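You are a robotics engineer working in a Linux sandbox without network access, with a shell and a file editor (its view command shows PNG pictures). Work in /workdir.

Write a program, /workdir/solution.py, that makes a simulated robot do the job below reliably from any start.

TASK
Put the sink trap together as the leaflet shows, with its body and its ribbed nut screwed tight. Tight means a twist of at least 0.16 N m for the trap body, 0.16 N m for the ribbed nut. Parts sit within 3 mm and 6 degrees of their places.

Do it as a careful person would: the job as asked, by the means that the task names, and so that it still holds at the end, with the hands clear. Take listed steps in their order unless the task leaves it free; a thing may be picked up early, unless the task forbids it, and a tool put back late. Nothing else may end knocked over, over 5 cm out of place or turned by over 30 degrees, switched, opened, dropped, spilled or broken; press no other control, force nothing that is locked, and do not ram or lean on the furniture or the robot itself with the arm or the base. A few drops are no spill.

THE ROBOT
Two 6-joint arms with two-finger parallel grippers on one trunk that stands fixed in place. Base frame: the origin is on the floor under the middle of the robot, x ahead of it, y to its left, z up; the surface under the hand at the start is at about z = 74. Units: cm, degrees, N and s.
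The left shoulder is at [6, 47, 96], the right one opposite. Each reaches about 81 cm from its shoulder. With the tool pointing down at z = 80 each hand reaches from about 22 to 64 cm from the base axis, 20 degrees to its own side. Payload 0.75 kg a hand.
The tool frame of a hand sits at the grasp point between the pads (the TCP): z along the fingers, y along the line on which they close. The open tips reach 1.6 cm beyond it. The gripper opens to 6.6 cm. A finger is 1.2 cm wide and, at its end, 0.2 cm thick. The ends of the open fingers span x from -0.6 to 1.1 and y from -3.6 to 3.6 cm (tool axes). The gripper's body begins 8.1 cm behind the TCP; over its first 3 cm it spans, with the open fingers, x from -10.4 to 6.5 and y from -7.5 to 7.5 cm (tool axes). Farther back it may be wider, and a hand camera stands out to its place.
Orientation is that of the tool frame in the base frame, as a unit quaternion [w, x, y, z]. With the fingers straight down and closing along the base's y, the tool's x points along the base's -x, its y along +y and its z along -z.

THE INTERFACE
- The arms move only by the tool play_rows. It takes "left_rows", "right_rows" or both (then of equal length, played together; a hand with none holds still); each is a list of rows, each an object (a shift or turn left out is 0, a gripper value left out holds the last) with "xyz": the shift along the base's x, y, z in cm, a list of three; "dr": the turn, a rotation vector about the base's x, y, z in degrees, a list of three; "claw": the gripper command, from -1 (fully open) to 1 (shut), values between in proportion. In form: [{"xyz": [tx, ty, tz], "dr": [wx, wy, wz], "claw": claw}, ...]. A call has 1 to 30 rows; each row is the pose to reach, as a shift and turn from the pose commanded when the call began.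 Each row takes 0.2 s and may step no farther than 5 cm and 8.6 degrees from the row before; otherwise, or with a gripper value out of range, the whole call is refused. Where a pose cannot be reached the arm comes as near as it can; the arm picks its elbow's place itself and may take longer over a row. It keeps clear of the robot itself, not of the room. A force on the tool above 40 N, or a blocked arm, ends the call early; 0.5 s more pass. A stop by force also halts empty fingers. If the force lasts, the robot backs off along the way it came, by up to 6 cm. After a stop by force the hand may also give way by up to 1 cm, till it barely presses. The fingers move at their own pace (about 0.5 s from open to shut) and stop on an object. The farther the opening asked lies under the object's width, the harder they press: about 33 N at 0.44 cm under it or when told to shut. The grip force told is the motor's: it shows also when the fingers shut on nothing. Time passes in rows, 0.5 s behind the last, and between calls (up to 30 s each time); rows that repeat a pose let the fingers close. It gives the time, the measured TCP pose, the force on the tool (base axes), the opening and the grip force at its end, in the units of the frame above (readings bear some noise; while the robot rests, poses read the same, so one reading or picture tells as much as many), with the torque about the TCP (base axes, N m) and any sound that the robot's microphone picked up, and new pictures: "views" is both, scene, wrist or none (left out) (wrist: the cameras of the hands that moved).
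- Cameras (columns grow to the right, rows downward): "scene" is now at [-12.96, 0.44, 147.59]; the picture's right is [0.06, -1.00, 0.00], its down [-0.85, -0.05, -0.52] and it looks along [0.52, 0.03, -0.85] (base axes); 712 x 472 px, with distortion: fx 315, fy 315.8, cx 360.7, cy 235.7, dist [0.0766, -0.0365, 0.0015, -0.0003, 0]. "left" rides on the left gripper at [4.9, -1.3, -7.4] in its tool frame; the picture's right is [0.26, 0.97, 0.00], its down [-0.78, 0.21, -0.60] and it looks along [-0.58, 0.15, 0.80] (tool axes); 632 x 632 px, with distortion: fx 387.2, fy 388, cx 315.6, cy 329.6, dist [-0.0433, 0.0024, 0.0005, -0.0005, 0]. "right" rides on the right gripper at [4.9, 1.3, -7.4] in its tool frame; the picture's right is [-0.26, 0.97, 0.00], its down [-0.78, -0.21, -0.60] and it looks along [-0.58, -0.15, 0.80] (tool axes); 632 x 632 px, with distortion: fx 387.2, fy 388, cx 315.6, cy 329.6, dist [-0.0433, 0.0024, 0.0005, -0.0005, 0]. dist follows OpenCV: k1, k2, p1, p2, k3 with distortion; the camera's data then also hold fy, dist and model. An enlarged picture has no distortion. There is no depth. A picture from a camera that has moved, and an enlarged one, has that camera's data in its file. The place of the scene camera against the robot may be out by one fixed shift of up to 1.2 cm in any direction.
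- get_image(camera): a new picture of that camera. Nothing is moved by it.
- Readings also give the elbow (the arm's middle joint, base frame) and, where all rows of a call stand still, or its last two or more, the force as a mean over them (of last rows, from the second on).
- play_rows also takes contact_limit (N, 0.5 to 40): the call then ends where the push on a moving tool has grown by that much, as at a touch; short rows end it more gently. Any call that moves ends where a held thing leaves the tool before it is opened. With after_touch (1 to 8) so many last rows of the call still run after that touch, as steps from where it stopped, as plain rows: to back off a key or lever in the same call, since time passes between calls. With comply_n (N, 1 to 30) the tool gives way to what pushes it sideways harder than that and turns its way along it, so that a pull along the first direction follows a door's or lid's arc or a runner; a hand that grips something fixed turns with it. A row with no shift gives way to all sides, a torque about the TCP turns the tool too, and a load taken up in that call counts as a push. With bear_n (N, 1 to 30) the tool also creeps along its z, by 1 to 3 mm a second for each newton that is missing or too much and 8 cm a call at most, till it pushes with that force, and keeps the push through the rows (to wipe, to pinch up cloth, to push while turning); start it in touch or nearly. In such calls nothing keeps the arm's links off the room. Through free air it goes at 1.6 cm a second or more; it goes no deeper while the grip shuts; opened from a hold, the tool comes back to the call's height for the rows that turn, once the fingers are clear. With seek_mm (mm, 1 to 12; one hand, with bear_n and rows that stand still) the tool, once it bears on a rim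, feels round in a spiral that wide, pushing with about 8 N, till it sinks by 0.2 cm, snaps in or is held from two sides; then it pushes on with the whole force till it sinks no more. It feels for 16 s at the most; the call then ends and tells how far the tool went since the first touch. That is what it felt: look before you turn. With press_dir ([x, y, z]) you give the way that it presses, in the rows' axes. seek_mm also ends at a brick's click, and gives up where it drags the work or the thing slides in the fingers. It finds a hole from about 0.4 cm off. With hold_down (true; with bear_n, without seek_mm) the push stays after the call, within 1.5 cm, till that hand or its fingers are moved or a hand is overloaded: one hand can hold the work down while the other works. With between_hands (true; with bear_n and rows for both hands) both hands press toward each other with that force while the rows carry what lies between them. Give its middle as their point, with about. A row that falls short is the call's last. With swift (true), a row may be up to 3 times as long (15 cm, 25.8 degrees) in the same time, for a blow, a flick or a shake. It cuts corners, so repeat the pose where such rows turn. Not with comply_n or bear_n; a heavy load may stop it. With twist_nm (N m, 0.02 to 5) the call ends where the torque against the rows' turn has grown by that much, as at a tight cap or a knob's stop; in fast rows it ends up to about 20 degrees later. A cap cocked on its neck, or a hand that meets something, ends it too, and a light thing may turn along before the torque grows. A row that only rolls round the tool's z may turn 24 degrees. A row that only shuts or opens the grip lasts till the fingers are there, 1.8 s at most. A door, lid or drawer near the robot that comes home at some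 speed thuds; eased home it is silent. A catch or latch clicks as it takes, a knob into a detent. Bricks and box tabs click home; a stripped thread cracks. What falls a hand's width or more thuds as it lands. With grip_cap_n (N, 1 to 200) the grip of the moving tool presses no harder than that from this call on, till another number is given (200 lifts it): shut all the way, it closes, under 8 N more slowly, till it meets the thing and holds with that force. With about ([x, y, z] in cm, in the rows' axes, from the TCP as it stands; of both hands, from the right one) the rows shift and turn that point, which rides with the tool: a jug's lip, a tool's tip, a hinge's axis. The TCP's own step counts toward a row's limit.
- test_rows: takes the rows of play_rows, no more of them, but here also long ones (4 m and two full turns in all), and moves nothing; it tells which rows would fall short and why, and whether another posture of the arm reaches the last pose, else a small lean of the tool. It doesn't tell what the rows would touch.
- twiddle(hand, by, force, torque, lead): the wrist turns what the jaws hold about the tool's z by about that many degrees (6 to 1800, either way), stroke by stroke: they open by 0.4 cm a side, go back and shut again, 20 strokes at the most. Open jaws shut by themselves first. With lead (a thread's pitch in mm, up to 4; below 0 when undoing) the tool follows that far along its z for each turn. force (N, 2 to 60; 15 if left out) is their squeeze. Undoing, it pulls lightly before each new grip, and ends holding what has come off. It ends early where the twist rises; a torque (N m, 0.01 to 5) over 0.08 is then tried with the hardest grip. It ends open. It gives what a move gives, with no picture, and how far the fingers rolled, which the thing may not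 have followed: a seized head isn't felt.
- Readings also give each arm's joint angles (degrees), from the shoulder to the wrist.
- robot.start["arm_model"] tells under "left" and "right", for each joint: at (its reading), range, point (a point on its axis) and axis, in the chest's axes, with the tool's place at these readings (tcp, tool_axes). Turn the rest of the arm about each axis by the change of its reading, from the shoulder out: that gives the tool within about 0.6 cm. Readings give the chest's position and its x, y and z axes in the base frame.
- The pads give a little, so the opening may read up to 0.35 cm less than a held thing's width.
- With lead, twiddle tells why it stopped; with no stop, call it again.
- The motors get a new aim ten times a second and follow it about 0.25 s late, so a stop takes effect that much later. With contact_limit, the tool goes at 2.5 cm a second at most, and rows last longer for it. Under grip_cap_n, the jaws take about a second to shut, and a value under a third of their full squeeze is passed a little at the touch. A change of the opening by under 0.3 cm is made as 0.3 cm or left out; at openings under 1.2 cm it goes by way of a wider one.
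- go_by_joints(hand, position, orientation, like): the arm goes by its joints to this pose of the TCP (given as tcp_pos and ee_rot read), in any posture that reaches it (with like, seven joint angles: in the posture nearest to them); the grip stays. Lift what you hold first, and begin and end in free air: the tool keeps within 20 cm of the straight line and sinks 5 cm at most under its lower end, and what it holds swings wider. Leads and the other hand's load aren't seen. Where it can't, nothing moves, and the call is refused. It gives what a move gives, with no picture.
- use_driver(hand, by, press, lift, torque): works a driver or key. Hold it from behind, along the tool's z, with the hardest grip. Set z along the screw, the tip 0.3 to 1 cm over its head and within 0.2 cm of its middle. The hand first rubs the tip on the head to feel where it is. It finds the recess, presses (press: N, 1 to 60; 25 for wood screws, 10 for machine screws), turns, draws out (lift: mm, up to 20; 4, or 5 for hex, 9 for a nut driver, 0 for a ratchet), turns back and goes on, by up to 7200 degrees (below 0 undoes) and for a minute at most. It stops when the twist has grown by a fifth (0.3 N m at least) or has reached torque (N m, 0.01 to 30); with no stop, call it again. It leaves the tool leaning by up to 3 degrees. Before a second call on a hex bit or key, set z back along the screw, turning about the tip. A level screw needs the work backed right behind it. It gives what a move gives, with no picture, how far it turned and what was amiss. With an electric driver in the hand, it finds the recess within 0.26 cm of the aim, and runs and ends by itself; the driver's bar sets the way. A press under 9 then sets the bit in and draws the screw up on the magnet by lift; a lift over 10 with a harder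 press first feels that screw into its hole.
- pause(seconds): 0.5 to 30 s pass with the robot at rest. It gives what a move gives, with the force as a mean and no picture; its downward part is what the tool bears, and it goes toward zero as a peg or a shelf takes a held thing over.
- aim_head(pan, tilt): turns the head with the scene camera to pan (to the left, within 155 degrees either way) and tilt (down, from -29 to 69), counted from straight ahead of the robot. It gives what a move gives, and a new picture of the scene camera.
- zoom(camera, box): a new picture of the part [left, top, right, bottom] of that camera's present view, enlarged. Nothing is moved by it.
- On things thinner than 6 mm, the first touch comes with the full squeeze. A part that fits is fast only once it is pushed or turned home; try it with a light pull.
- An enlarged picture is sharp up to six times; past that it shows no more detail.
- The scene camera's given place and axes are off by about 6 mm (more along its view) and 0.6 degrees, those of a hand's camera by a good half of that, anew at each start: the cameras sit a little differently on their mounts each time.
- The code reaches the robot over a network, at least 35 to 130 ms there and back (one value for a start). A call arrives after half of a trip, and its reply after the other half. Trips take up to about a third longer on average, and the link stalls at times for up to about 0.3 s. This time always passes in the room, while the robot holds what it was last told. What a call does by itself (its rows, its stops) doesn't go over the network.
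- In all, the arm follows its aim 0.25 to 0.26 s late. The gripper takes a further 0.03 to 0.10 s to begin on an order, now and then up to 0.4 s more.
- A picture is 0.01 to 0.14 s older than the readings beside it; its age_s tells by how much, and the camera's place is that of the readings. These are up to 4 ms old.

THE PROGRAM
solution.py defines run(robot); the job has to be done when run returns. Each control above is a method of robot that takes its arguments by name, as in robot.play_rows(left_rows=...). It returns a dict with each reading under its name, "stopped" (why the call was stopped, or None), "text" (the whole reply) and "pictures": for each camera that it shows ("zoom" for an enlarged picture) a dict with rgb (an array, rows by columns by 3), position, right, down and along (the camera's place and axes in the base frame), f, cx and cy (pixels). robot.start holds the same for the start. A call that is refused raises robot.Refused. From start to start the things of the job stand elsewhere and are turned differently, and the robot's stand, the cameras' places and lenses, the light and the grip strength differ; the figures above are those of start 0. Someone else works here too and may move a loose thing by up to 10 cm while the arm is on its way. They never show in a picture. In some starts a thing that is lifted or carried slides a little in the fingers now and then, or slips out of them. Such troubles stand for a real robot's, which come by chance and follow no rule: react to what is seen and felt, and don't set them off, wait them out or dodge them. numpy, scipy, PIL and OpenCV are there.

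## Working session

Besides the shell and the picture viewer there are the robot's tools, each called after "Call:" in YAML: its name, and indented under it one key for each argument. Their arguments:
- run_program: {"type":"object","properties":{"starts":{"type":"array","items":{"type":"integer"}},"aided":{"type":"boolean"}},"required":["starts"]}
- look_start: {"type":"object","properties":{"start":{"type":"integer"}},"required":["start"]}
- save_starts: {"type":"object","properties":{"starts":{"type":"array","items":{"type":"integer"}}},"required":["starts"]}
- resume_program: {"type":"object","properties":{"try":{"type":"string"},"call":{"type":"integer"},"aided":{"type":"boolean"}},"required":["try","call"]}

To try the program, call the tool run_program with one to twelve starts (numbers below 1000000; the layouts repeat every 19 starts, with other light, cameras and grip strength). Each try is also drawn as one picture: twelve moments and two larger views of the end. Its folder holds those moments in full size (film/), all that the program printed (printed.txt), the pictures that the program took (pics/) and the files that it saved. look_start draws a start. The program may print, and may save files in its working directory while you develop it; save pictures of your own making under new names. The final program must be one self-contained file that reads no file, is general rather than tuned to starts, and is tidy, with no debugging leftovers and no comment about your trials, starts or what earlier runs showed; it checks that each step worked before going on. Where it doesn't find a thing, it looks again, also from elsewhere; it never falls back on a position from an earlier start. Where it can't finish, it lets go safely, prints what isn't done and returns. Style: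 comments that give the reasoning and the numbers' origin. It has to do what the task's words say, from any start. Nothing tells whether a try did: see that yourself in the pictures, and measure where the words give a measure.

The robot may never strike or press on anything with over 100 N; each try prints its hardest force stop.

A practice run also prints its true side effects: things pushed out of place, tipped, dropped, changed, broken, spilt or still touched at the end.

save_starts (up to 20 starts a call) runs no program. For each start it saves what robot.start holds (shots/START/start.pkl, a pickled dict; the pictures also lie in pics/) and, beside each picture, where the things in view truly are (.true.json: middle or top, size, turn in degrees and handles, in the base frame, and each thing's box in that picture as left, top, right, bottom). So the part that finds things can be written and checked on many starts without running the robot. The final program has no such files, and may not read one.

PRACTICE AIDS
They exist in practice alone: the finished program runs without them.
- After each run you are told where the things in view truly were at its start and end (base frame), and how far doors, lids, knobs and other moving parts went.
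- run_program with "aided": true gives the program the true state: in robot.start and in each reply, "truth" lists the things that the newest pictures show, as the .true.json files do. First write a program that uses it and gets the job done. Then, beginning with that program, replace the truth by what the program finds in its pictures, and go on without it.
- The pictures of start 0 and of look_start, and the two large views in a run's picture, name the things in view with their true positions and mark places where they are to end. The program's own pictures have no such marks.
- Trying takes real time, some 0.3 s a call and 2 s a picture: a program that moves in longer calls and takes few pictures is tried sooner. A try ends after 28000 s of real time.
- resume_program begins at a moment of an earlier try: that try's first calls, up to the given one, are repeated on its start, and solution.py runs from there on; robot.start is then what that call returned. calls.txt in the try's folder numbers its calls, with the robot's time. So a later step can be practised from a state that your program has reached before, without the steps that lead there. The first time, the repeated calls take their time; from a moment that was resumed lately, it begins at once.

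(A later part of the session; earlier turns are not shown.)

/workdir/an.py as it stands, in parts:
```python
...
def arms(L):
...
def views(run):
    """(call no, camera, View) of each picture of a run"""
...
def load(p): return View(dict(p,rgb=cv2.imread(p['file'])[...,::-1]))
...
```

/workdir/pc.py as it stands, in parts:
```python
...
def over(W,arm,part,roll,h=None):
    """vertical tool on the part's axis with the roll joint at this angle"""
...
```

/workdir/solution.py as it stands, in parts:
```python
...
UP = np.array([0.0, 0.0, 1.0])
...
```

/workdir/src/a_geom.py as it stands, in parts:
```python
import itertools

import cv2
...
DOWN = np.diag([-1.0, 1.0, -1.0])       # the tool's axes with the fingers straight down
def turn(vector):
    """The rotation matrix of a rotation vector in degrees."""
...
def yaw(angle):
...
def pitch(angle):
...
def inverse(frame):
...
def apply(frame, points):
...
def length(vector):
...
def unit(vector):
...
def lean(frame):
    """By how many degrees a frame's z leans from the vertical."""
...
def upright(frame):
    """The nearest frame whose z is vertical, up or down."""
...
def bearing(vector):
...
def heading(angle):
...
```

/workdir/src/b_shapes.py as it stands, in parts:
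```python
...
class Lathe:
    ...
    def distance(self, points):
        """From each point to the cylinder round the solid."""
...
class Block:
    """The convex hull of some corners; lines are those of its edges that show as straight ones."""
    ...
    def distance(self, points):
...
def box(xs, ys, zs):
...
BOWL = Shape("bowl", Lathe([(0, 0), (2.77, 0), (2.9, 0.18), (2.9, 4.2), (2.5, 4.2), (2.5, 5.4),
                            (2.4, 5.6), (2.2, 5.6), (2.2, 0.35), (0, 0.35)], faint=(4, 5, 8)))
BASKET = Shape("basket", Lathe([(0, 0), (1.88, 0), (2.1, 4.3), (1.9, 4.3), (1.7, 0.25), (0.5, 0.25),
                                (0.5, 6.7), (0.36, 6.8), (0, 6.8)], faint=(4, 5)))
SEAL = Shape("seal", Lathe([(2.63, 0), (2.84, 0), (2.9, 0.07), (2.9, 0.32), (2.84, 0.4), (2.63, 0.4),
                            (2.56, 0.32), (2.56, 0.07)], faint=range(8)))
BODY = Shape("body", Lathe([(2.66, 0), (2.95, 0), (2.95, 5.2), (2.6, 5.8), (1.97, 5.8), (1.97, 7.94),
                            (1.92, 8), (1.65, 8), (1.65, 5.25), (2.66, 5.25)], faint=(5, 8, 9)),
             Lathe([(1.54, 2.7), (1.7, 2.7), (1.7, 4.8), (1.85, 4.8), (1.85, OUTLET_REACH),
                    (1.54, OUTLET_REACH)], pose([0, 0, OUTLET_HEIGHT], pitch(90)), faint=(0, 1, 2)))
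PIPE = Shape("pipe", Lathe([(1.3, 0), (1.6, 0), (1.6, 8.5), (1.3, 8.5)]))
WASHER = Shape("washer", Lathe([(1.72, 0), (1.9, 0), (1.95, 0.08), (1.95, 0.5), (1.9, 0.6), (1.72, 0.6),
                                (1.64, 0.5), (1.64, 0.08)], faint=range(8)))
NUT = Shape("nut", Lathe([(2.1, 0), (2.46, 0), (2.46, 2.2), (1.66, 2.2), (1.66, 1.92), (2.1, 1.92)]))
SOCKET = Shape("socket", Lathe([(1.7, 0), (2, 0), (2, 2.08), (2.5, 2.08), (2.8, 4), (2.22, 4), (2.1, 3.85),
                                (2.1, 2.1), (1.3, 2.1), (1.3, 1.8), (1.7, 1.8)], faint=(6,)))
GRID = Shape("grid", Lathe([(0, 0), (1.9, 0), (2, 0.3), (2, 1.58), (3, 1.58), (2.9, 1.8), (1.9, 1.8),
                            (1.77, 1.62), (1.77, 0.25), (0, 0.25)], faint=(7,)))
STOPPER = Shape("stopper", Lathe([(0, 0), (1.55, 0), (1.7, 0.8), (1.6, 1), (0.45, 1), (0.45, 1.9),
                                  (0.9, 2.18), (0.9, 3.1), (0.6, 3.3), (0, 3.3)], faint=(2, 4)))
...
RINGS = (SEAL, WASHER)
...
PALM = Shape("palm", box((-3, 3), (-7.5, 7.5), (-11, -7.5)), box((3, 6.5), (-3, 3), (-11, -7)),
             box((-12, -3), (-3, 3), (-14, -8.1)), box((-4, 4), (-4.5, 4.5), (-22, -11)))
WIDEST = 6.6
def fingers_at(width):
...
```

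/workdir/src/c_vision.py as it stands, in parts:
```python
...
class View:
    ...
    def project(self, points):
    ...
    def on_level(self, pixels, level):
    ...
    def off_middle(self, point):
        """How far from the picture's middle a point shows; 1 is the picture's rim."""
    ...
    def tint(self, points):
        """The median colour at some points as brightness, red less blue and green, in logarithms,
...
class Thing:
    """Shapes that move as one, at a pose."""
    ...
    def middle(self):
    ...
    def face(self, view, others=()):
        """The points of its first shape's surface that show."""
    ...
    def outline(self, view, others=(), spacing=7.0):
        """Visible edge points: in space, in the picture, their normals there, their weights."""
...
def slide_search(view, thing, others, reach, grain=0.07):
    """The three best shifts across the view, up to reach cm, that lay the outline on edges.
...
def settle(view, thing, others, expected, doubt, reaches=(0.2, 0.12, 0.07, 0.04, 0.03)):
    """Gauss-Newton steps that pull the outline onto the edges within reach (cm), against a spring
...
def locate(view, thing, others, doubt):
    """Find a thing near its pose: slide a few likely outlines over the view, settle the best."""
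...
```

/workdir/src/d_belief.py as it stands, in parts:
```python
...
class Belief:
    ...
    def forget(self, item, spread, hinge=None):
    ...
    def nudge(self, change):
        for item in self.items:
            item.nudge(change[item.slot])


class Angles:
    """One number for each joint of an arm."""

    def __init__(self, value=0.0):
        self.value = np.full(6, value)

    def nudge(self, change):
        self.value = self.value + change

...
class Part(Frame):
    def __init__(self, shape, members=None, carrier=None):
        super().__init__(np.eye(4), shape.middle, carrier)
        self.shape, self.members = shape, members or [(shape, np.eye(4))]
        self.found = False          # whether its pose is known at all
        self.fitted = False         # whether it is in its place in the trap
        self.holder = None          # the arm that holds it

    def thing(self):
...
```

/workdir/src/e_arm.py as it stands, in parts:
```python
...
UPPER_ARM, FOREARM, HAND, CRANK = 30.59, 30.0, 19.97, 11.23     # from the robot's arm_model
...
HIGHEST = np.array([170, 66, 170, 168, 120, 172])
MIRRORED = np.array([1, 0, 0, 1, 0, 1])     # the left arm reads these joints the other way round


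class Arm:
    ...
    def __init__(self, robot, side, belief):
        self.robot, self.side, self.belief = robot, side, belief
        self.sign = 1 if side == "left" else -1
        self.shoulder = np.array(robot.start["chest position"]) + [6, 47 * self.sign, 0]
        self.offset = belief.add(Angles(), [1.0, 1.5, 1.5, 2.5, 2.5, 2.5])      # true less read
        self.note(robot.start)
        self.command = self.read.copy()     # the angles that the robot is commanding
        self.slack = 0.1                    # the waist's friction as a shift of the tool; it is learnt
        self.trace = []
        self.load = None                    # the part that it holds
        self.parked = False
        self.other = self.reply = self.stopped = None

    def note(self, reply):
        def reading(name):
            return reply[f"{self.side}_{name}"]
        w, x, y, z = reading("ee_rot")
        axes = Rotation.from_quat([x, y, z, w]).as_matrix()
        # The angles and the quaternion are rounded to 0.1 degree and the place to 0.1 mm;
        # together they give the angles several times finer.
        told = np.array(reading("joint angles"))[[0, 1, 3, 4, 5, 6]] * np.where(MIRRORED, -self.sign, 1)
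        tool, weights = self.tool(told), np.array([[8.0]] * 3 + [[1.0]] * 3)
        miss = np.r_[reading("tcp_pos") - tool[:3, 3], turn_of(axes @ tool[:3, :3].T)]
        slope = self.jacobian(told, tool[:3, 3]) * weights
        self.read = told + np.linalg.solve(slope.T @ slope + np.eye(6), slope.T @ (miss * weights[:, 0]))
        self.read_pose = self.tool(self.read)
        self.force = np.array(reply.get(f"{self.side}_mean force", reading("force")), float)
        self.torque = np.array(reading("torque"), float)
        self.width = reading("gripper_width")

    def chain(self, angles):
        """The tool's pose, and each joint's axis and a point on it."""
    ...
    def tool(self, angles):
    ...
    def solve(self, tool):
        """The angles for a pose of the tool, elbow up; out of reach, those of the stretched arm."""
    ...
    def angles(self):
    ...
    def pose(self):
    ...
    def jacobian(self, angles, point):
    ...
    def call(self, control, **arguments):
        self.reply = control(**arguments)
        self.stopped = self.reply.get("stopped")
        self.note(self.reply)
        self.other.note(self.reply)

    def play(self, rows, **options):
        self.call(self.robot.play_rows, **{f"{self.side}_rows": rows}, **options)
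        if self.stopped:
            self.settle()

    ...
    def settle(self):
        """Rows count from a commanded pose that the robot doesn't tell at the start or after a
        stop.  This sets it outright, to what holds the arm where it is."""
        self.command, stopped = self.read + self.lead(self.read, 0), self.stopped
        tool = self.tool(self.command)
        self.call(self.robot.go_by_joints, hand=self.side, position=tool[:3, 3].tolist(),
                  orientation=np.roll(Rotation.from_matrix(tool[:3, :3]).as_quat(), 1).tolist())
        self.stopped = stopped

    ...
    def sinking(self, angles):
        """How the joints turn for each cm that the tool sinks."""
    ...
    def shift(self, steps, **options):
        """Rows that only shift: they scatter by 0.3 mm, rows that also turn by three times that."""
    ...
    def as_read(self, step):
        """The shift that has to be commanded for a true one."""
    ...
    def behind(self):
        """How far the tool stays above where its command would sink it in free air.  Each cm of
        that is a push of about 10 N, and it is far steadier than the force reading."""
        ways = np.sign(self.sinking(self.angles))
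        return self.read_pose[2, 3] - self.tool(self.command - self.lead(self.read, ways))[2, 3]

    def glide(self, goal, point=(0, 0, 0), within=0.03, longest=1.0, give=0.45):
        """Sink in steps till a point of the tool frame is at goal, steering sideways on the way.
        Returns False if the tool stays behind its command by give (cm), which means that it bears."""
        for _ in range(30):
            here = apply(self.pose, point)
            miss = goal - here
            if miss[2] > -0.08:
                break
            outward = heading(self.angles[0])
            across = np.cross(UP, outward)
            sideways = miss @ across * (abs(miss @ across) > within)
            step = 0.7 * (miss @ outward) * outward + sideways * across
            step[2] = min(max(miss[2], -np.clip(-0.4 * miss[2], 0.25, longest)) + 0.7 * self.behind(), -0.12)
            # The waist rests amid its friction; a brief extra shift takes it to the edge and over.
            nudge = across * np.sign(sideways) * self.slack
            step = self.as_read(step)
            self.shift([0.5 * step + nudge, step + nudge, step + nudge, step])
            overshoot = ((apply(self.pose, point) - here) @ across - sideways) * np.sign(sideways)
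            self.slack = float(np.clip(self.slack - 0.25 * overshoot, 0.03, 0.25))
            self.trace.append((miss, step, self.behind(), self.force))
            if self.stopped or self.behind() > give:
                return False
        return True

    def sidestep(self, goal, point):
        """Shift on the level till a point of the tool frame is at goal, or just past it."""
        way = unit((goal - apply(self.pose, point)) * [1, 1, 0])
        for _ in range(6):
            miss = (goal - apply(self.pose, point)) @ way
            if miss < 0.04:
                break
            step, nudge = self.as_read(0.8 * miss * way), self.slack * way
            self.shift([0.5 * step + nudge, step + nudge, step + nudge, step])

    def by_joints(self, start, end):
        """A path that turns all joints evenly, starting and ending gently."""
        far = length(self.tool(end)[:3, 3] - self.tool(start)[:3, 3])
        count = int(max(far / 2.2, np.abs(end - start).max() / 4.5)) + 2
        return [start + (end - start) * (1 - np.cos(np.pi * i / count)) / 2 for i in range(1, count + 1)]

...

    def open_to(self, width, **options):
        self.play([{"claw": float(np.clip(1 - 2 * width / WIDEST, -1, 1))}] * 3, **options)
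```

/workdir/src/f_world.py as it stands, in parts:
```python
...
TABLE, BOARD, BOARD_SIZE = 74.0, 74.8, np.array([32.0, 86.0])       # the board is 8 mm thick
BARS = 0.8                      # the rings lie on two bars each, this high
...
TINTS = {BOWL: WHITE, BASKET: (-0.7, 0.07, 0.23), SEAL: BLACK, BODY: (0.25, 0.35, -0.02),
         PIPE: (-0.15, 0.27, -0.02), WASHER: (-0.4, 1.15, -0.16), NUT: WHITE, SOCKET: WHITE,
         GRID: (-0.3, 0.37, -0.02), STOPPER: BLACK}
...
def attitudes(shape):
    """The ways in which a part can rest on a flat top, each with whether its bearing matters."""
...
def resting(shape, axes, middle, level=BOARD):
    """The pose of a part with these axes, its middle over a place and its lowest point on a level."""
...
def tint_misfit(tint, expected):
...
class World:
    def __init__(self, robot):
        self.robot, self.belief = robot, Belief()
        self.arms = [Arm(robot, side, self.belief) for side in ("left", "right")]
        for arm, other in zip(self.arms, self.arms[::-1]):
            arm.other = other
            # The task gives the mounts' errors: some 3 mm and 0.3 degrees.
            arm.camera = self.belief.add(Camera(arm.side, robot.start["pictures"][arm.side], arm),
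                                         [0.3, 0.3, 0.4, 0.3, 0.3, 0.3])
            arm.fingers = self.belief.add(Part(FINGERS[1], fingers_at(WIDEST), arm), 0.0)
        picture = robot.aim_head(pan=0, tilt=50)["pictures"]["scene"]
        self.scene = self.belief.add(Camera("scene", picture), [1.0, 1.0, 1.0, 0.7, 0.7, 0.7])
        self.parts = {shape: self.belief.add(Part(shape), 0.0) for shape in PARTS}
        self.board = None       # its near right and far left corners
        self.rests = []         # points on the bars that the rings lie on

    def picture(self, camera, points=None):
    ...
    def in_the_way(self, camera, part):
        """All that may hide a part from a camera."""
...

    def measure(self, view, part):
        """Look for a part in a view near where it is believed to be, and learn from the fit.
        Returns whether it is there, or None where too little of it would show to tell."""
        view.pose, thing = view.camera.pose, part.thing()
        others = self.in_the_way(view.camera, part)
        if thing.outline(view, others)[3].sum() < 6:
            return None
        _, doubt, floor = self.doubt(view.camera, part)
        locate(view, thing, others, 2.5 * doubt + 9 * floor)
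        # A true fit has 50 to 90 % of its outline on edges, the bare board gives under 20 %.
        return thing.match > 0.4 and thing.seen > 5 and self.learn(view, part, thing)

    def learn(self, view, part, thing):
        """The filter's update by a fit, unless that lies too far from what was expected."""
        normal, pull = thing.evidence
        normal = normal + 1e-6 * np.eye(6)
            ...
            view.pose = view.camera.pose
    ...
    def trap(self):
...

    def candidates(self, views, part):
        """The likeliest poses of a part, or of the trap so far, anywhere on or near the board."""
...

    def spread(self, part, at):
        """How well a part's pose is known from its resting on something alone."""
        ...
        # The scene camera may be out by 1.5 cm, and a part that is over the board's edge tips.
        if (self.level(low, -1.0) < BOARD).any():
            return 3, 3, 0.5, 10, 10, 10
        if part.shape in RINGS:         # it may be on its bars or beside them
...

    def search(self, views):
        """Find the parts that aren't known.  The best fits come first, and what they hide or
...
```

```bash
cd /workdir && cp -r src src_old && python3 - <<'E'
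import re
p='src/e_arm.py'; s=open(p).read()
s=s.replace('''MIRRORED = np.array([1, 0, 0, 1, 0, 1])     # the left arm reads these joints the other way round
''','''MIRRORED = np.array([1, 0, 0, 1, 0, 1])     # the left arm reads these joints the other way round
SHOULDER, ROLL = np.eye(6)[[1, 5]]
''')
s=s.replace("        self.trace = []\n","")
s=s.replace('''        self.other = self.reply = self.stopped = None
''','''        self.other = self.stopped = None
''')
s=s.replace('''        told = np.array(reading("joint angles"))[[0, 1, 3, 4, 5, 6]] * np.where(MIRRORED, -self.sign, 1)
''','''        self.posture = list(reading("joint angles"))
        told = np.delete(self.posture, 2) * np.where(MIRRORED, -self.sign, 1)
''')
s=s.replace('''        self.torque = np.array(reading("torque"), float)
''','''        self.twist = reading("torque")[2]       # against a clockwise turn, as seen from above
''')
s=s.replace('''        self.reply = control(**arguments)
        self.stopped = self.reply.get("stopped")
        self.note(self.reply)
        self.other.note(self.reply)
''','''        try:
            reply = control(**arguments)
        except self.robot.Refused as refusal:
            self.stopped = f"refused: {refusal}"
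            return
        self.stopped = reply.get("stopped")
        self.note(reply)
        self.other.note(reply)
''')
s=s.replace('''        self.call(self.robot.go_by_joints, hand=self.side, position=tool[:3, 3].tolist(),
                  orientation=np.roll(Rotation.from_matrix(tool[:3, :3]).as_quat(), 1).tolist())
''','''        self.call(self.robot.go_by_joints, hand=self.side, like=self.posture, position=tool[:3, 3].tolist(),
                  orientation=np.roll(Rotation.from_matrix(tool[:3, :3]).as_quat(), 1).tolist())
''')
a=s.index("    def glide("); b=s.index("    def sidestep(")
s=s[:a]+'''    def glide(self, goal, point, within=0.03):
        """Sink in steps till a point of the tool frame is at goal, steering sideways on the way.
        Returns False if the tool comes to bear on something before."""
        free = np.clip(self.force[2], 4, 6)         # what the joints' friction alone reads as
        for _ in range(30):
            here = apply(self.pose, point)
            miss = goal - here
            if miss[2] > -0.08:
                return True
            outward = heading(self.angles[0])
            across = np.cross(UP, outward)
            sideways = miss @ across * (abs(miss @ across) > within)
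            # Outward it is steered by the elbow, which answers at once only while it is turning.
            gain = 0.7 * min(1.0, abs(self.sinking(self.angles)[2]) / 0.8)
            step = gain * (miss @ outward) * outward + sideways * across
            step[2] = min(max(miss[2], np.clip(0.4 * miss[2], -1.0, -0.25)), -0.12)
            # The waist rests amid its friction; a brief extra shift takes it to the edge and over.
            nudge = across * np.sign(sideways) * self.slack
            step = self.as_read(step)
            self.shift([0.5 * step + nudge, step + nudge, step + nudge, step])
            overshoot = ((apply(self.pose, point) - here) @ across - sideways) * np.sign(sideways)
            self.slack = float(np.clip(self.slack - 0.25 * overshoot, 0.03, 0.25))
            if self.stopped or self.behind() > (0.15 if self.force[2] > free + 4 else 0.8):
                break
        return False

'''+s[b:]
s=s.replace('''        that is a push of about 10 N, and it is far steadier than the force reading."""''','''        that is a push of about 10 N; friction alone accounts for up to 4 mm."""''')
s=s.replace('''    def by_joints(self''','''    def push(self, force):
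        """What the command needs on top to press the upright tool down with a force.  Shoulder
        and elbow give 4.6 and 4 N m for each degree by which they are held back."""
        levers = np.degrees(self.jacobian(self.angles, self.pose[:3, 3])[2]) / 100
        return -force * levers * [0, 1 / 4.6, 1 / 4.0, 0, 0, 0]

    def by_joints(self''')
s=s.replace('''    def open_to(self, width, **options):
        self.play([{"claw": float(np.clip(1 - 2 * width / WIDEST, -1, 1))}] * 3, **options)''','''    def open_to(self, width):
        self.play([{"claw": float(np.clip(1 - 2 * width / WIDEST, -1, 1))}] * 3)''')
open(p,'w').write(s)

p='src/d_belief.py'; s=open(p).read()
s=s.replace('''            item.nudge(change[item.slot])

''','''            item.nudge(change[item.slot])

    def copy(self):
        return self.cov.copy(), [dict(vars(item)) for item in self.items]

    def revert(self, copy):
        self.cov = copy[0].copy()
        for item, state in zip(self.items, copy[1]):
            vars(item).update(state)

''',1)
s=s.replace('''        self.holder = None          # the arm that holds it
''','')
open(p,'w').write(s)
E
grep -n "plan " runs/02[3-5]*/out.txt runs/03[3-7]*/out.txt | cut -c1-150; grep -h "^left\|^right" runs/023*/out.txt | head -30; python3 - <<'E'
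import pickle
L=pickle.load(open('/workdir/runs/035_start19/log.pkl','rb'))
for n,k,c in L:
    if c.get('stopped'): print(n,{a:b for a,b in c.items() if a not in('pictures','truth')}); break
E
```

```text
runs/023_start19/out.txt:8:plan body 2.1283096481333654 left (-45, 100.549625474297, 15)
runs/034_start19/out.txt:1:plan washer 4.323803603357179 right (10, 270, 60, -1)
runs/035_start19/out.txt:1:plan nut 0.46356712569146685 right (25, 255, 60, 1)
runs/036_start19/out.txt:1:plan socket 0.15274490805932348 right (25, 45, 60, 1)
runs/036_start19/out.txt:35:plan grid 0.30705865180544206 right (0, 330, 150, 1)
runs/037_start19/out.txt:38:plan stopper 0.20057917511967718 right (25, 225, 225, 1)
left -35 4.0901159293365525 0.18072514116891586
left -45 1.5183729706473632 0.6099366774860021
left -55 1.604091004517783 0.8871231070993756
left -65 1.6620950263687078 1.1906345255809576
left 75 1.8470763274266726 1.5710646645608308
left -75 1.8705577698165068 1.6532921110604946
play_rows {'stopped': 'stopped in row 3 (right hand): the torque grew by the amount asked; the commanded pose is now the measured one', 'text': "time_s: 842.4\nleft_tcp_pos: [20.16, 8.29, 93.37]\nleft_ee_rot: [0.317, 0.355, 0.868, -0.14]\nleft_force: [0.4, 0.3, 0.2]\nleft_torque: [-0.01, -0.01, 0.0]\nleft_gripper_width: 4.78\nleft_grasp_force: 0.0\nleft_joint angles: [80.0, -0.9, 0.0, 126.6, -50.0, 28.1, 75.0]\nleft_elbow: [6.99, 41.59, 126.08]\nright_tcp_pos: [32.92, -1.27, 88.65]\nright_ee_rot: [-0.04, 0.976, 0.21, -0.028]\nright_force: [-2.0, -2.5, 1.6]\nright_torque: [-0.06, -0.12, -0.1]\nright_gripper_width: 4.82\nright_grasp_force: 32.7\nright_joint angles: [57.4, 39.0, 0.0, 64.5, 5.7, 75.5, -148.3]\nright_elbow: [18.71, -27.2, 115.61]\nright joints allow a turn about the tool's z of: [320.0, -20.0]\nchest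 position: [0.01, -0.01, 96.0]\nchest axes: [[1.0, 0.0, 0.0], [0.0, 1.0, 0.0], [0.0, 0.0, 1.0]]\nhead pan, tilt: [-0.1, 50.1]\nstopped in row 3 (right hand): the torque grew by the amount asked; the commanded pose is now the measured one", 'time_s': 842.4, 'left_tcp_pos': [20.16, 8.29, 93.37], 'left_ee_rot': [0.317, 0.355, 0.868, -0.14], 'left_force': [0.4, 0.3, 0.2], 'left_torque': [-0.01, -0.01, 0.0], 'left_gripper_width': 4.78, 'left_grasp_force': 0.0, 'left_joint angles': [80.0, -0.9, 0.0, 126.6, -50.0, 28.1, 75.0], 'left_elbow': [6.99, 41.59, 126.08], 'right_tcp_pos': [32.92, -1.27, 88.65], 'right_ee_rot': [-0.04, 0.976, 0.21, -0.028], 'right_force': [-2.0, -2.5, 1.6], 'right_torque': [-0.06, -0.12, -0.1], 'right_gripper_width': 4.82, 'right_grasp_force': 32.7, 'right_joint angles': [57.4, 39.0, 0.0, 64.5, 5.7, 75.5, -148.3], 'right_elbow': [18.71, -27.2, 115.61], "right joints allow a turn about the tool's z of": [320.0, -20.0], 'chest position': [0.01, -0.01, 96.0], 'chest axes': [[1.0, 0.0, 0.0], [0.0, 1.0, 0.0], [0.0, 0.0, 1.0]], 'head pan, tilt': [-0.1, 50.1], 'stopped in row 3 (right hand)': 'the torque grew by the amount asked; the commanded pose is now the measured one'}
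```

```bash
cd /workdir && python3 - <<'E'
p='src/f_world.py'; s=open(p).read()
a=s.index("    def measure(self"); b=s.index("    def learn(self")
s=s[:a]+'''    def fit(self, view, part):
        """A part's outline laid on a view's edges near where it is believed to be; None where too
        little of it would show to tell."""
        view.pose, thing = view.camera.pose, part.thing()
        others = self.in_the_way(view.camera, part)
        if thing.outline(view, others)[3].sum() < 6:
            return None
        _, doubt, floor = self.doubt(view.camera, part)
        locate(view, thing, others, 2.5 * doubt + 9 * floor)
        return thing

    def measure(self, view, part):
        """Learn from a part's fit.  Returns whether it is there, or None if the view can't tell."""
        thing = self.fit(view, part)
        # A true fit has 50 to 90 % of its outline on edges, the bare board gives under 20 %.
        return thing and bool(thing.match > 0.4 and thing.seen > 5 and self.learn(view, part, thing))

    def measure_from(self, guesses, spread, views, part):
        """Measure a part anew from the best of several guesses of its pose on its carrier."""
        def merit(guess):
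            part.local = guess
            things = [self.fit(view, part) for view in views]
            return sum((thing.match - 0.3) * thing.seen for thing in things if thing)
        self.belief.forget(part, spread)
        part.local = max(guesses, key=merit) if len(guesses) > 1 else guesses[0]
        return any([self.measure(view, part) for view in views])

'''+s[b:]
a=s.index("    def candidates(self"); b=s.index("    def spread(self")
s=s[:a]+'''    def tipped(self, shape, place):
        """The axes of a part that stands half over the board's edge near a place, if one is near."""
        beyond = np.r_[self.board[0] - place[:2], place[:2] - self.board[1]]
        angle = np.degrees(np.arcsin(min((BOARD - TABLE) / shape.radius, 0.4)))
        return [turn(angle * heading(270 + 90 * side)) for side in np.flatnonzero(np.abs(beyond) < 6)]

    def candidates(self, views, part, margin):
        """The likeliest poses of a part, or of the trap so far, on the board or within a margin."""
        shape, members, ways = part.shape, part.members, attitudes(part.shape)
        if part.fitted:
            members = [(other.shape, inverse(part.pose) @ other.pose) for other in self.trap()]
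            ways = [(np.eye(3), self.parts[BODY].fitted)]
        ways = [[yaw(angle) @ axes for angle in range(0, 360, 15 if matters else 360)] for axes, matters in ways]
        # An outline keeps its form over a sixth of the distance from the camera.
        step = min(np.linalg.norm(self.places(4, 0) - views[0].place, axis=1)) / 6
        rough = [[] for _ in range(len(ways) + 1)]
        for place in self.places(step, margin):
            view = min(views, key=lambda view: view.off_middle(place))
            level = self.level(place, 2.5) + BARS / 2 * (shape in RINGS)
            starts = [(kind, resting(shape, axes, place, level)) for kind, way in enumerate(ways) for axes in way]
            starts += [(-1, resting(shape, axes, place, TABLE)) for axes in self.tipped(shape, place)]
            for kind, start in starts if view.off_middle(place) < 1 else ():
                thing = Thing(members, start)
                for merit, move in slide_search(view, thing, (), 0.6 * step, grain=0.17):
                    moved = view.on_level(view.project(apply(move, thing.middle)), thing.middle[2])[0]
                    if self.level(moved, margin + 3) == BOARD and (kind >= 0 or self.level(moved, -2.5) < BOARD):
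                        rough[kind].append((merit, Thing(members, pose(moved - thing.middle) @ start), view))
        board = {view: view.tint(self.places(2, -1)) for view in views}

        def merit_of(match, thing, view):
            return match - 0.1 * tint_misfit(view.tint(thing.face(view)) - board[view], TINTS[shape])
        for kind, entries in enumerate(rough):
            entries = sorted(entries, key=lambda entry: -entry[0])[:40]
            for _, thing, _ in sorted(entries, key=lambda entry: -merit_of(*entry))[:7]:
                view, start = min(views, key=lambda view: view.off_middle(thing.middle)), thing.pose
                settle(view, thing, (), start, np.diag(np.square(self.spread(part, start))),
                       reaches=(0.5, 0.3, 0.2, 0.12, 0.07, 0.05))
                # The plainest account is preferred: a part that stands, and as it was guessed to.
                strained = 0.03 * (kind > 0) + 0.004 * abs(lean(thing.pose) - lean(start))
                if thing.seen > 8:
                    yield merit_of(thing.match, thing, view) - strained, part, thing, view

'''+s[b:]
a=s.index("    def search(self")
s=s[:a]+'''    def search(self, views, parts, margin=2.0, least=0.33):
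        """Find some parts anywhere.  The fits that account for the most outline come first, and
        what they hide or stand on is no longer open to the others."""
        fits = [fit for part in parts for fit in self.candidates(views, part, margin) if fit[0] > least]
        for _, part, thing, view in sorted(fits, key=lambda fit: (0.2 - fit[0]) * np.sqrt(fit[2].seen)):
            others = self.in_the_way(view.camera, part)
            if (not part.found and len(thing.face(view, others)) > 0.5 * len(thing.face(view))
                    and all(gap(other.members, other.pose, skin(thing.members, thing.pose)) > -0.4
                            for other in others)):
                spread = self.spread(part, thing.pose)
                part.local, part.carrier = thing.pose, None
                if spread[3] < 1:
                    part.local = resting(part.shape, upright(thing.pose)[:3, :3], thing.middle,
                                         self.level(thing.middle))
                self.belief.forget(part, spread)
                part.found = self.learn(view, part, thing)
        for part in self.trap():
            part.found = self.parts[BOWL].found
'''
s=s.replace('''        if (self.level(low, -1.0) < BOARD).any():
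''','''        if (self.level(low, -1.0) < self.level(low, 2.5)).any():
''')
s=s.replace('''        self.rests = []         # points on the bars that the rings lie on
''','''        self.bars = []          # points on the bars that the rings lie on
''')
open(p,'w').write(s)
E
cat > src/g_plan.py <<'E'


# ------------------------------------------------------------------------------------------
# Planning: grips and routes that keep clear of everything.
# ------------------------------------------------------------------------------------------
PINCH = np.array([0.35, 0.0, 1.15])     # the middle of the fingertips, in the tool frame
# Where each part is gripped: its width there and the height on its axis.
GRIPS = {BOWL: (5.8, 3.0), BASKET: (1.0, 6.0), SEAL: (0.34, 0.4), BODY: (3.94, 6.9), PIPE: (3.2, 5.0),
         WASHER: (0.31, 0.48), NUT: (4.92, 1.3), SOCKET: (5.44, 3.5), GRID: (6.0, 1.6), STOPPER: (1.8, 2.6)}
# The rubber rings squash and slide out of a grip across them, so they are pinched by the wall,
# at this radius, with the fingertips level with their underside.
WALLS = {SEAL: 2.73, WASHER: 1.8}
Plan = collections.namedtuple("Plan", "cost arm grip goal", defaults=(np.inf, None, None, None))


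def grips(shape, at):
    """The grips on a part at a pose, as (cost, tool in the part's frame), in groups that differ
    by a turn about its axis.  The fingers point downward and close nearly on the level."""
    up = at[2, :3]
    slants = (0, 10, 20) if shape in RINGS else (0, 15, 25, 35, 45, 55, 65, 75, 90, 115, 135)
    # Slanted by some 28 degrees, the hand's camera looks under the part at what it goes onto.
    liked = 8 if shape in RINGS else 28
    for slant in sorted({*slants, *np.negative(slants) * (shape not in RINGS)}, key=lambda s: abs(s - liked)):
        for wall in (1, -1) if shape in RINGS else (0,):
            group = []
            for side in bearing(up) + np.arange(0, 360, 15):
                axes = yaw(side) @ pitch(-slant) @ DOWN
                if up @ axes[:, 2] < -0.4 and abs(up @ axes[:, 1]) < 0.4:
                    place = GRIPS[shape][1] * UP + wall * WALLS.get(shape, 0) * axes[:, 1]
                    cost = abs(abs(slant) - liked) / 20 + 0.6 * (slant < 0) + 4 * abs(up @ axes[:, 1])
                    group.append((cost, pose(place - axes @ PINCH, axes)))
            yield group


def spins(at):
    return [at @ pose(axes=yaw(angle)) for angle in range(0, 360, 15)]


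def opening(shape):
    return min(GRIPS[shape][0] + (1.0 if shape in RINGS else 2.2), WIDEST)


def hand(width):
    return fingers_at(width) + [(PALM, np.eye(4))]


def skin(members, at):
    return np.concatenate([apply(at @ place, shape.skin) for shape, place in members])


def gap(members, at, points):
    """From some shapes at a pose to the nearest of some points (3 cm if it is farther)."""
    local, least = apply(inverse(at), points), 3.0
    for shape, place in members:
        near = local[np.square(local - apply(place, shape.centre)).sum(1) < (shape.size + 3) ** 2]
        for solid in shape.solids if len(near) else ():
            least = min(least, solid.distance(apply(inverse(place @ solid.frame), near)).min())
    return least


class Room:
    """All that an arm has to keep clear of, as things stand.  The fingers may come right up to
    the parts that are at hand, and those that are gone don't count."""

    def __init__(self, world, arm, at_hand=(), gone=()):
        self.world, self.arm = world, arm
        parts = [part for part in world.parts.values() if part.found and part is not arm.load]
        links = arm.other.chain(arm.other.angles)[2]
        rods = np.r_[np.linspace(links[1], links[2], 12), np.linspace(links[2], links[3], 12)]
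        self.points = np.concatenate(
            [skin(part.members, part.pose) for part in parts if part not in (*at_hand, *gone)]
            + [skin(hand(arm.other.width), arm.other.pose)] + world.bars
            + [rods + 4 * way for way in np.r_[np.eye(3), -np.eye(3)]])
        self.near = np.concatenate([np.zeros((0, 3))] + [skin(part.members, part.pose) for part in at_hand])
        # The leaflet leans back by 30 degrees from 2 cm behind the board, or behind a part that
        # lies there; the wall is 17 cm to the right; the robot's deck and its arms' bases are near.
        (_, right), (far, _) = world.board
        foot = max([far + 1.5] + [skin(part.members, part.pose)[:, 0].max() + 1 for part in parts])
        self.furniture = [Block([(foot + x + 0.45 * z, y, TABLE + z) for x in (0, 50)
                                 for y in (-90, 90) for z in (0, 30)]),
                          box((-50, 150), (right - 60, right - 16), (0, 200)),
                          box((-50, 17.5), (-90, 90), (0, 83.5)),
                          box((-10, 16), (37, 57), (0, 100)), box((-10, 16), (-57, -37), (0, 100))]

    def clearance(self, angles, width, load=()):
        """The least gap round the forearm, the hand and its load.  The fingertips and the load may
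        come down to the ground, so their height counts 1 cm more."""
        tool, _, (*_, elbow, wrist) = self.arm.chain(angles)[0], None, self.arm.chain(angles)[2][:4]
        palm, rest = skin([(PALM, np.eye(4))], tool), skin(fingers_at(width) + list(load), tool)
        along = np.clip((self.points - elbow) @ unit(wrist - elbow), 0, FOREARM)
        forearm = np.linalg.norm(self.points - elbow - np.outer(along, unit(wrist - elbow)), axis=1).min() - 4
        return min(palm[:, 2].min() - BOARD, (rest[:, 2] - self.world.level(rest, 1)).min() + 1, forearm,
                   gap(hand(width) + list(load), tool, self.points),
                   *[piece.distance(np.r_[palm[::3], rest[::3]]).min() for piece in self.furniture])

    def cost(self, tool):
        """How awkward a pose is for the arm: near a limit, or with the forearm rolled, which brings
        more joints and their friction into a fine move.  The waist steers best, so the fingers
        had better close across the arm."""
        angles = self.arm.solve(tool)
        freedom = self.arm.freedom(angles)
        return np.inf if freedom < 0 else (4 * max(0, 1 - freedom / 12) ** 2 + (angles[3] / 60) ** 2
                                           + 0.4 * abs(tool[:3, 1] @ heading(angles[0])))

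    def best(self, choices, width, lift, bound=np.inf):
        """Of some (cost, tool pose, load, anything) the cheapest cost and its last item, once the
        arm and the clearance are counted, there and on the way down from lift cm higher."""
        best = (bound, None)
        priced = [(cost + self.cost(tool), tool, *rest) for cost, tool, *rest in choices]
        for cost, tool, load, item in sorted(priced, key=lambda choice: choice[0]):
            if cost >= best[0]:
                break
            cost += 0.5 * self.cost(pose(lift * UP) @ tool)
            room = 3.0
            for at in [pose(share * lift * UP) @ tool for share in (0, 0.3, 1)]:
                if cost < best[0] and room > 0.4:
                    room = min(room, self.clearance(self.arm.solve(at), width, load),
                               gap([(PALM, np.eye(4))], at, self.near),
                               20 * gap(fingers_at(width), at, self.near))
            cost += 4 * max(0, 1.3 - room) + 0.3 * max(0, 2.5 - room)
            if room > 0.4 and cost < best[0]:
                best = (cost, item)
        return best if best[1] is not None else (np.inf, None)

    def route(self, goal, width, load):
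        """A path by the joints to some angles, raised by the shoulder just where it has to be."""
        arm = self.arm
        path = np.array([arm.angles] + arm.by_joints(arm.angles, goal))
        places = np.array([arm.tool(angles)[:3, 3] for angles in path])
        gone = np.r_[0, np.cumsum(np.linalg.norm(np.diff(places, axis=0), axis=1)
                                  + 0.2 * np.abs(np.diff(path[:, 3:], axis=0)).max(1))]
        # 2 cm of room covers the corners that the joints cut; the two ends may have less.
        first, last = (self.clearance(angles, width, load) for angles in path[[0, -1]])
        wanted = np.minimum(2.0, np.minimum(first + 0.4 * gone, last + 0.4 * (gone[-1] - gone)) - 0.05)
        lifts = np.zeros(len(path))
        while True:
            smooth = (lifts - 1.2 * np.abs(gone[:, None] - gone)).max(1)
            raised = path - np.outer(smooth, SHOULDER)
            tight = [i for i, angles in enumerate(raised) if self.clearance(angles, width, load) < wanted[i]]
            if not tight:
                break
            lifts[tight] = smooth[tight] + 2
            if lifts.max() > 40:
                return None
        corners = [path[0], *raised, path[-1]]
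        return [step for a, b in zip(corners, corners[1:])
                for step in np.linspace(a, b, int(abs(b[1] - a[1]) / 3) + 2)[1:]
                ] if smooth.any() else list(path[1:])


class Planner(World):
    def plan(self, part, start, goals, lift, bound=np.inf):
        """The best arm and grip to take a part from a pose to one of some goals."""
        stand_in = Part(part.shape)
        stand_in.local, best, width = start, Plan(bound), opening(part.shape)
        for arm in self.arms:
            here = Room(self, arm, [stand_in] + self.trap() * bool(part.carrier), [part])
            there = Room(self, arm, self.trap() * bool(lift), [part])
            for group in grips(part.shape, start):
                cost, grip = here.best([(cost, start @ grip, (), grip) for cost, grip in group], width, 4, best.cost)
                if grip is not None:
                    load = [(part.shape, inverse(grip))]
                    cost, goal = there.best([(cost, goal @ grip, load, goal) for goal in goals],
                                            width, lift or 3, best.cost)
                    best = best if goal is None else Plan(cost, arm, grip, goal)
        return best if best.arm else Plan()

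    def elbow_room(self, place, part):
        """The gaps on the level from a place to the other parts, and to the bars."""
        clouds = [skin(other.members, other.pose) for other in self.parts.values() if other.found and other is not part]
        return [np.array([np.linalg.norm((cloud - place)[:, :2], axis=1).min() for cloud in group])
                for group in (clouds, self.bars)]

    def reaches(self, place):
        return np.array([length((place - arm.shoulder)[:2]) for arm in self.arms])

    def site_cost(self, place):
        """How poor a place is for building the trap.  An upright hand reaches the nut up to 57 cm
        from its shoulder, a slanted one the top up to 63; a hand needs some 9 cm beside the trap."""
        parts, bars = self.elbow_room(place, self.parts[BOWL])
        reaches = self.reaches(place)
        return (np.square(np.maximum(reaches - 54, 0)).sum() / 25 + 5 * max(reaches.min() - 56.5, 0)
                + np.square(np.maximum(9 - parts, 0)).sum() / 5 + 5 * np.maximum(4.5 - bars, 0).sum()
                + 100 * (parts < 4).sum())

    def clearings(self, part):
        """Poses in which a part can be set down, with room round it and well within reach."""
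        def cost(place):
            parts, bars = self.elbow_room(place, part)
            room = np.r_[parts, bars + 2, length((place - self.site)[:2]) - 5].min() - part.shape.size
            return 3 * max(0, 4.5 - room) + abs(self.reaches(place).min() - 44) / 6
        places = []
        for place in sorted(self.places(2.5, -2 - part.shape.size), key=cost):
            alike = [other for other in places if np.argmin(self.reaches(other)) == np.argmin(self.reaches(place))]
            if len(alike) < 2 and all(length(place - other) > 6 for other in places):
                places.append(place)
        for place in places:
            towards = bearing(self.arms[np.argmin(self.reaches(place))].shoulder - place)
            for axes, lies in [(axes, abs(axes[2, 2]) < 0.5) for axes, _ in attitudes(part.shape) if axes[2, 2] > -0.5]:
                # One that lies is easiest to stand up with its top towards the arm.
                for side in (0, -50, 50) if lies else (0,):
                    at = resting(part.shape, yaw(towards + side - bearing(axes[:, 2])) @ axes, place)
                    yield cost(place), [at] if lies and part.shape is BODY else spins(at)

    def relay(self, part, goals=None, lift=0, bound=np.inf):
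        """The best way to set a part down elsewhere, so that it can go on to some goals."""
        best = Plan(bound)
        for cost, stops in sorted(self.clearings(part), key=lambda entry: entry[0]):
            first = self.plan(part, part.pose, stops, 0, best.cost - cost)
            if first.arm:
                cost += first.cost
                cost += self.plan(part, first.goal, goals, lift, best.cost - cost).cost if goals else 0
                best = min(best, first._replace(cost=cost), key=lambda plan: plan.cost)
        return best if best.arm else Plan()
E
python3 - <<'E'
p='/workdir/src/g_plan.py'; s=open(p).read()
s=s.replace('''        tool, _, (*_, elbow, wrist) = self.arm.chain(angles)[0], None, self.arm.chain(angles)[2][:4]
''','''        tool, _, (_, _, elbow, wrist, _, _) = self.arm.chain(angles)
''')
open(p,'w').write(s)
p='/workdir/src/a_geom.py'; s=open(p).read()
s=s.replace("import itertools\n","import collections\nimport itertools\n")
open(p,'w').write(s)
E
```

```text
(no output)
```

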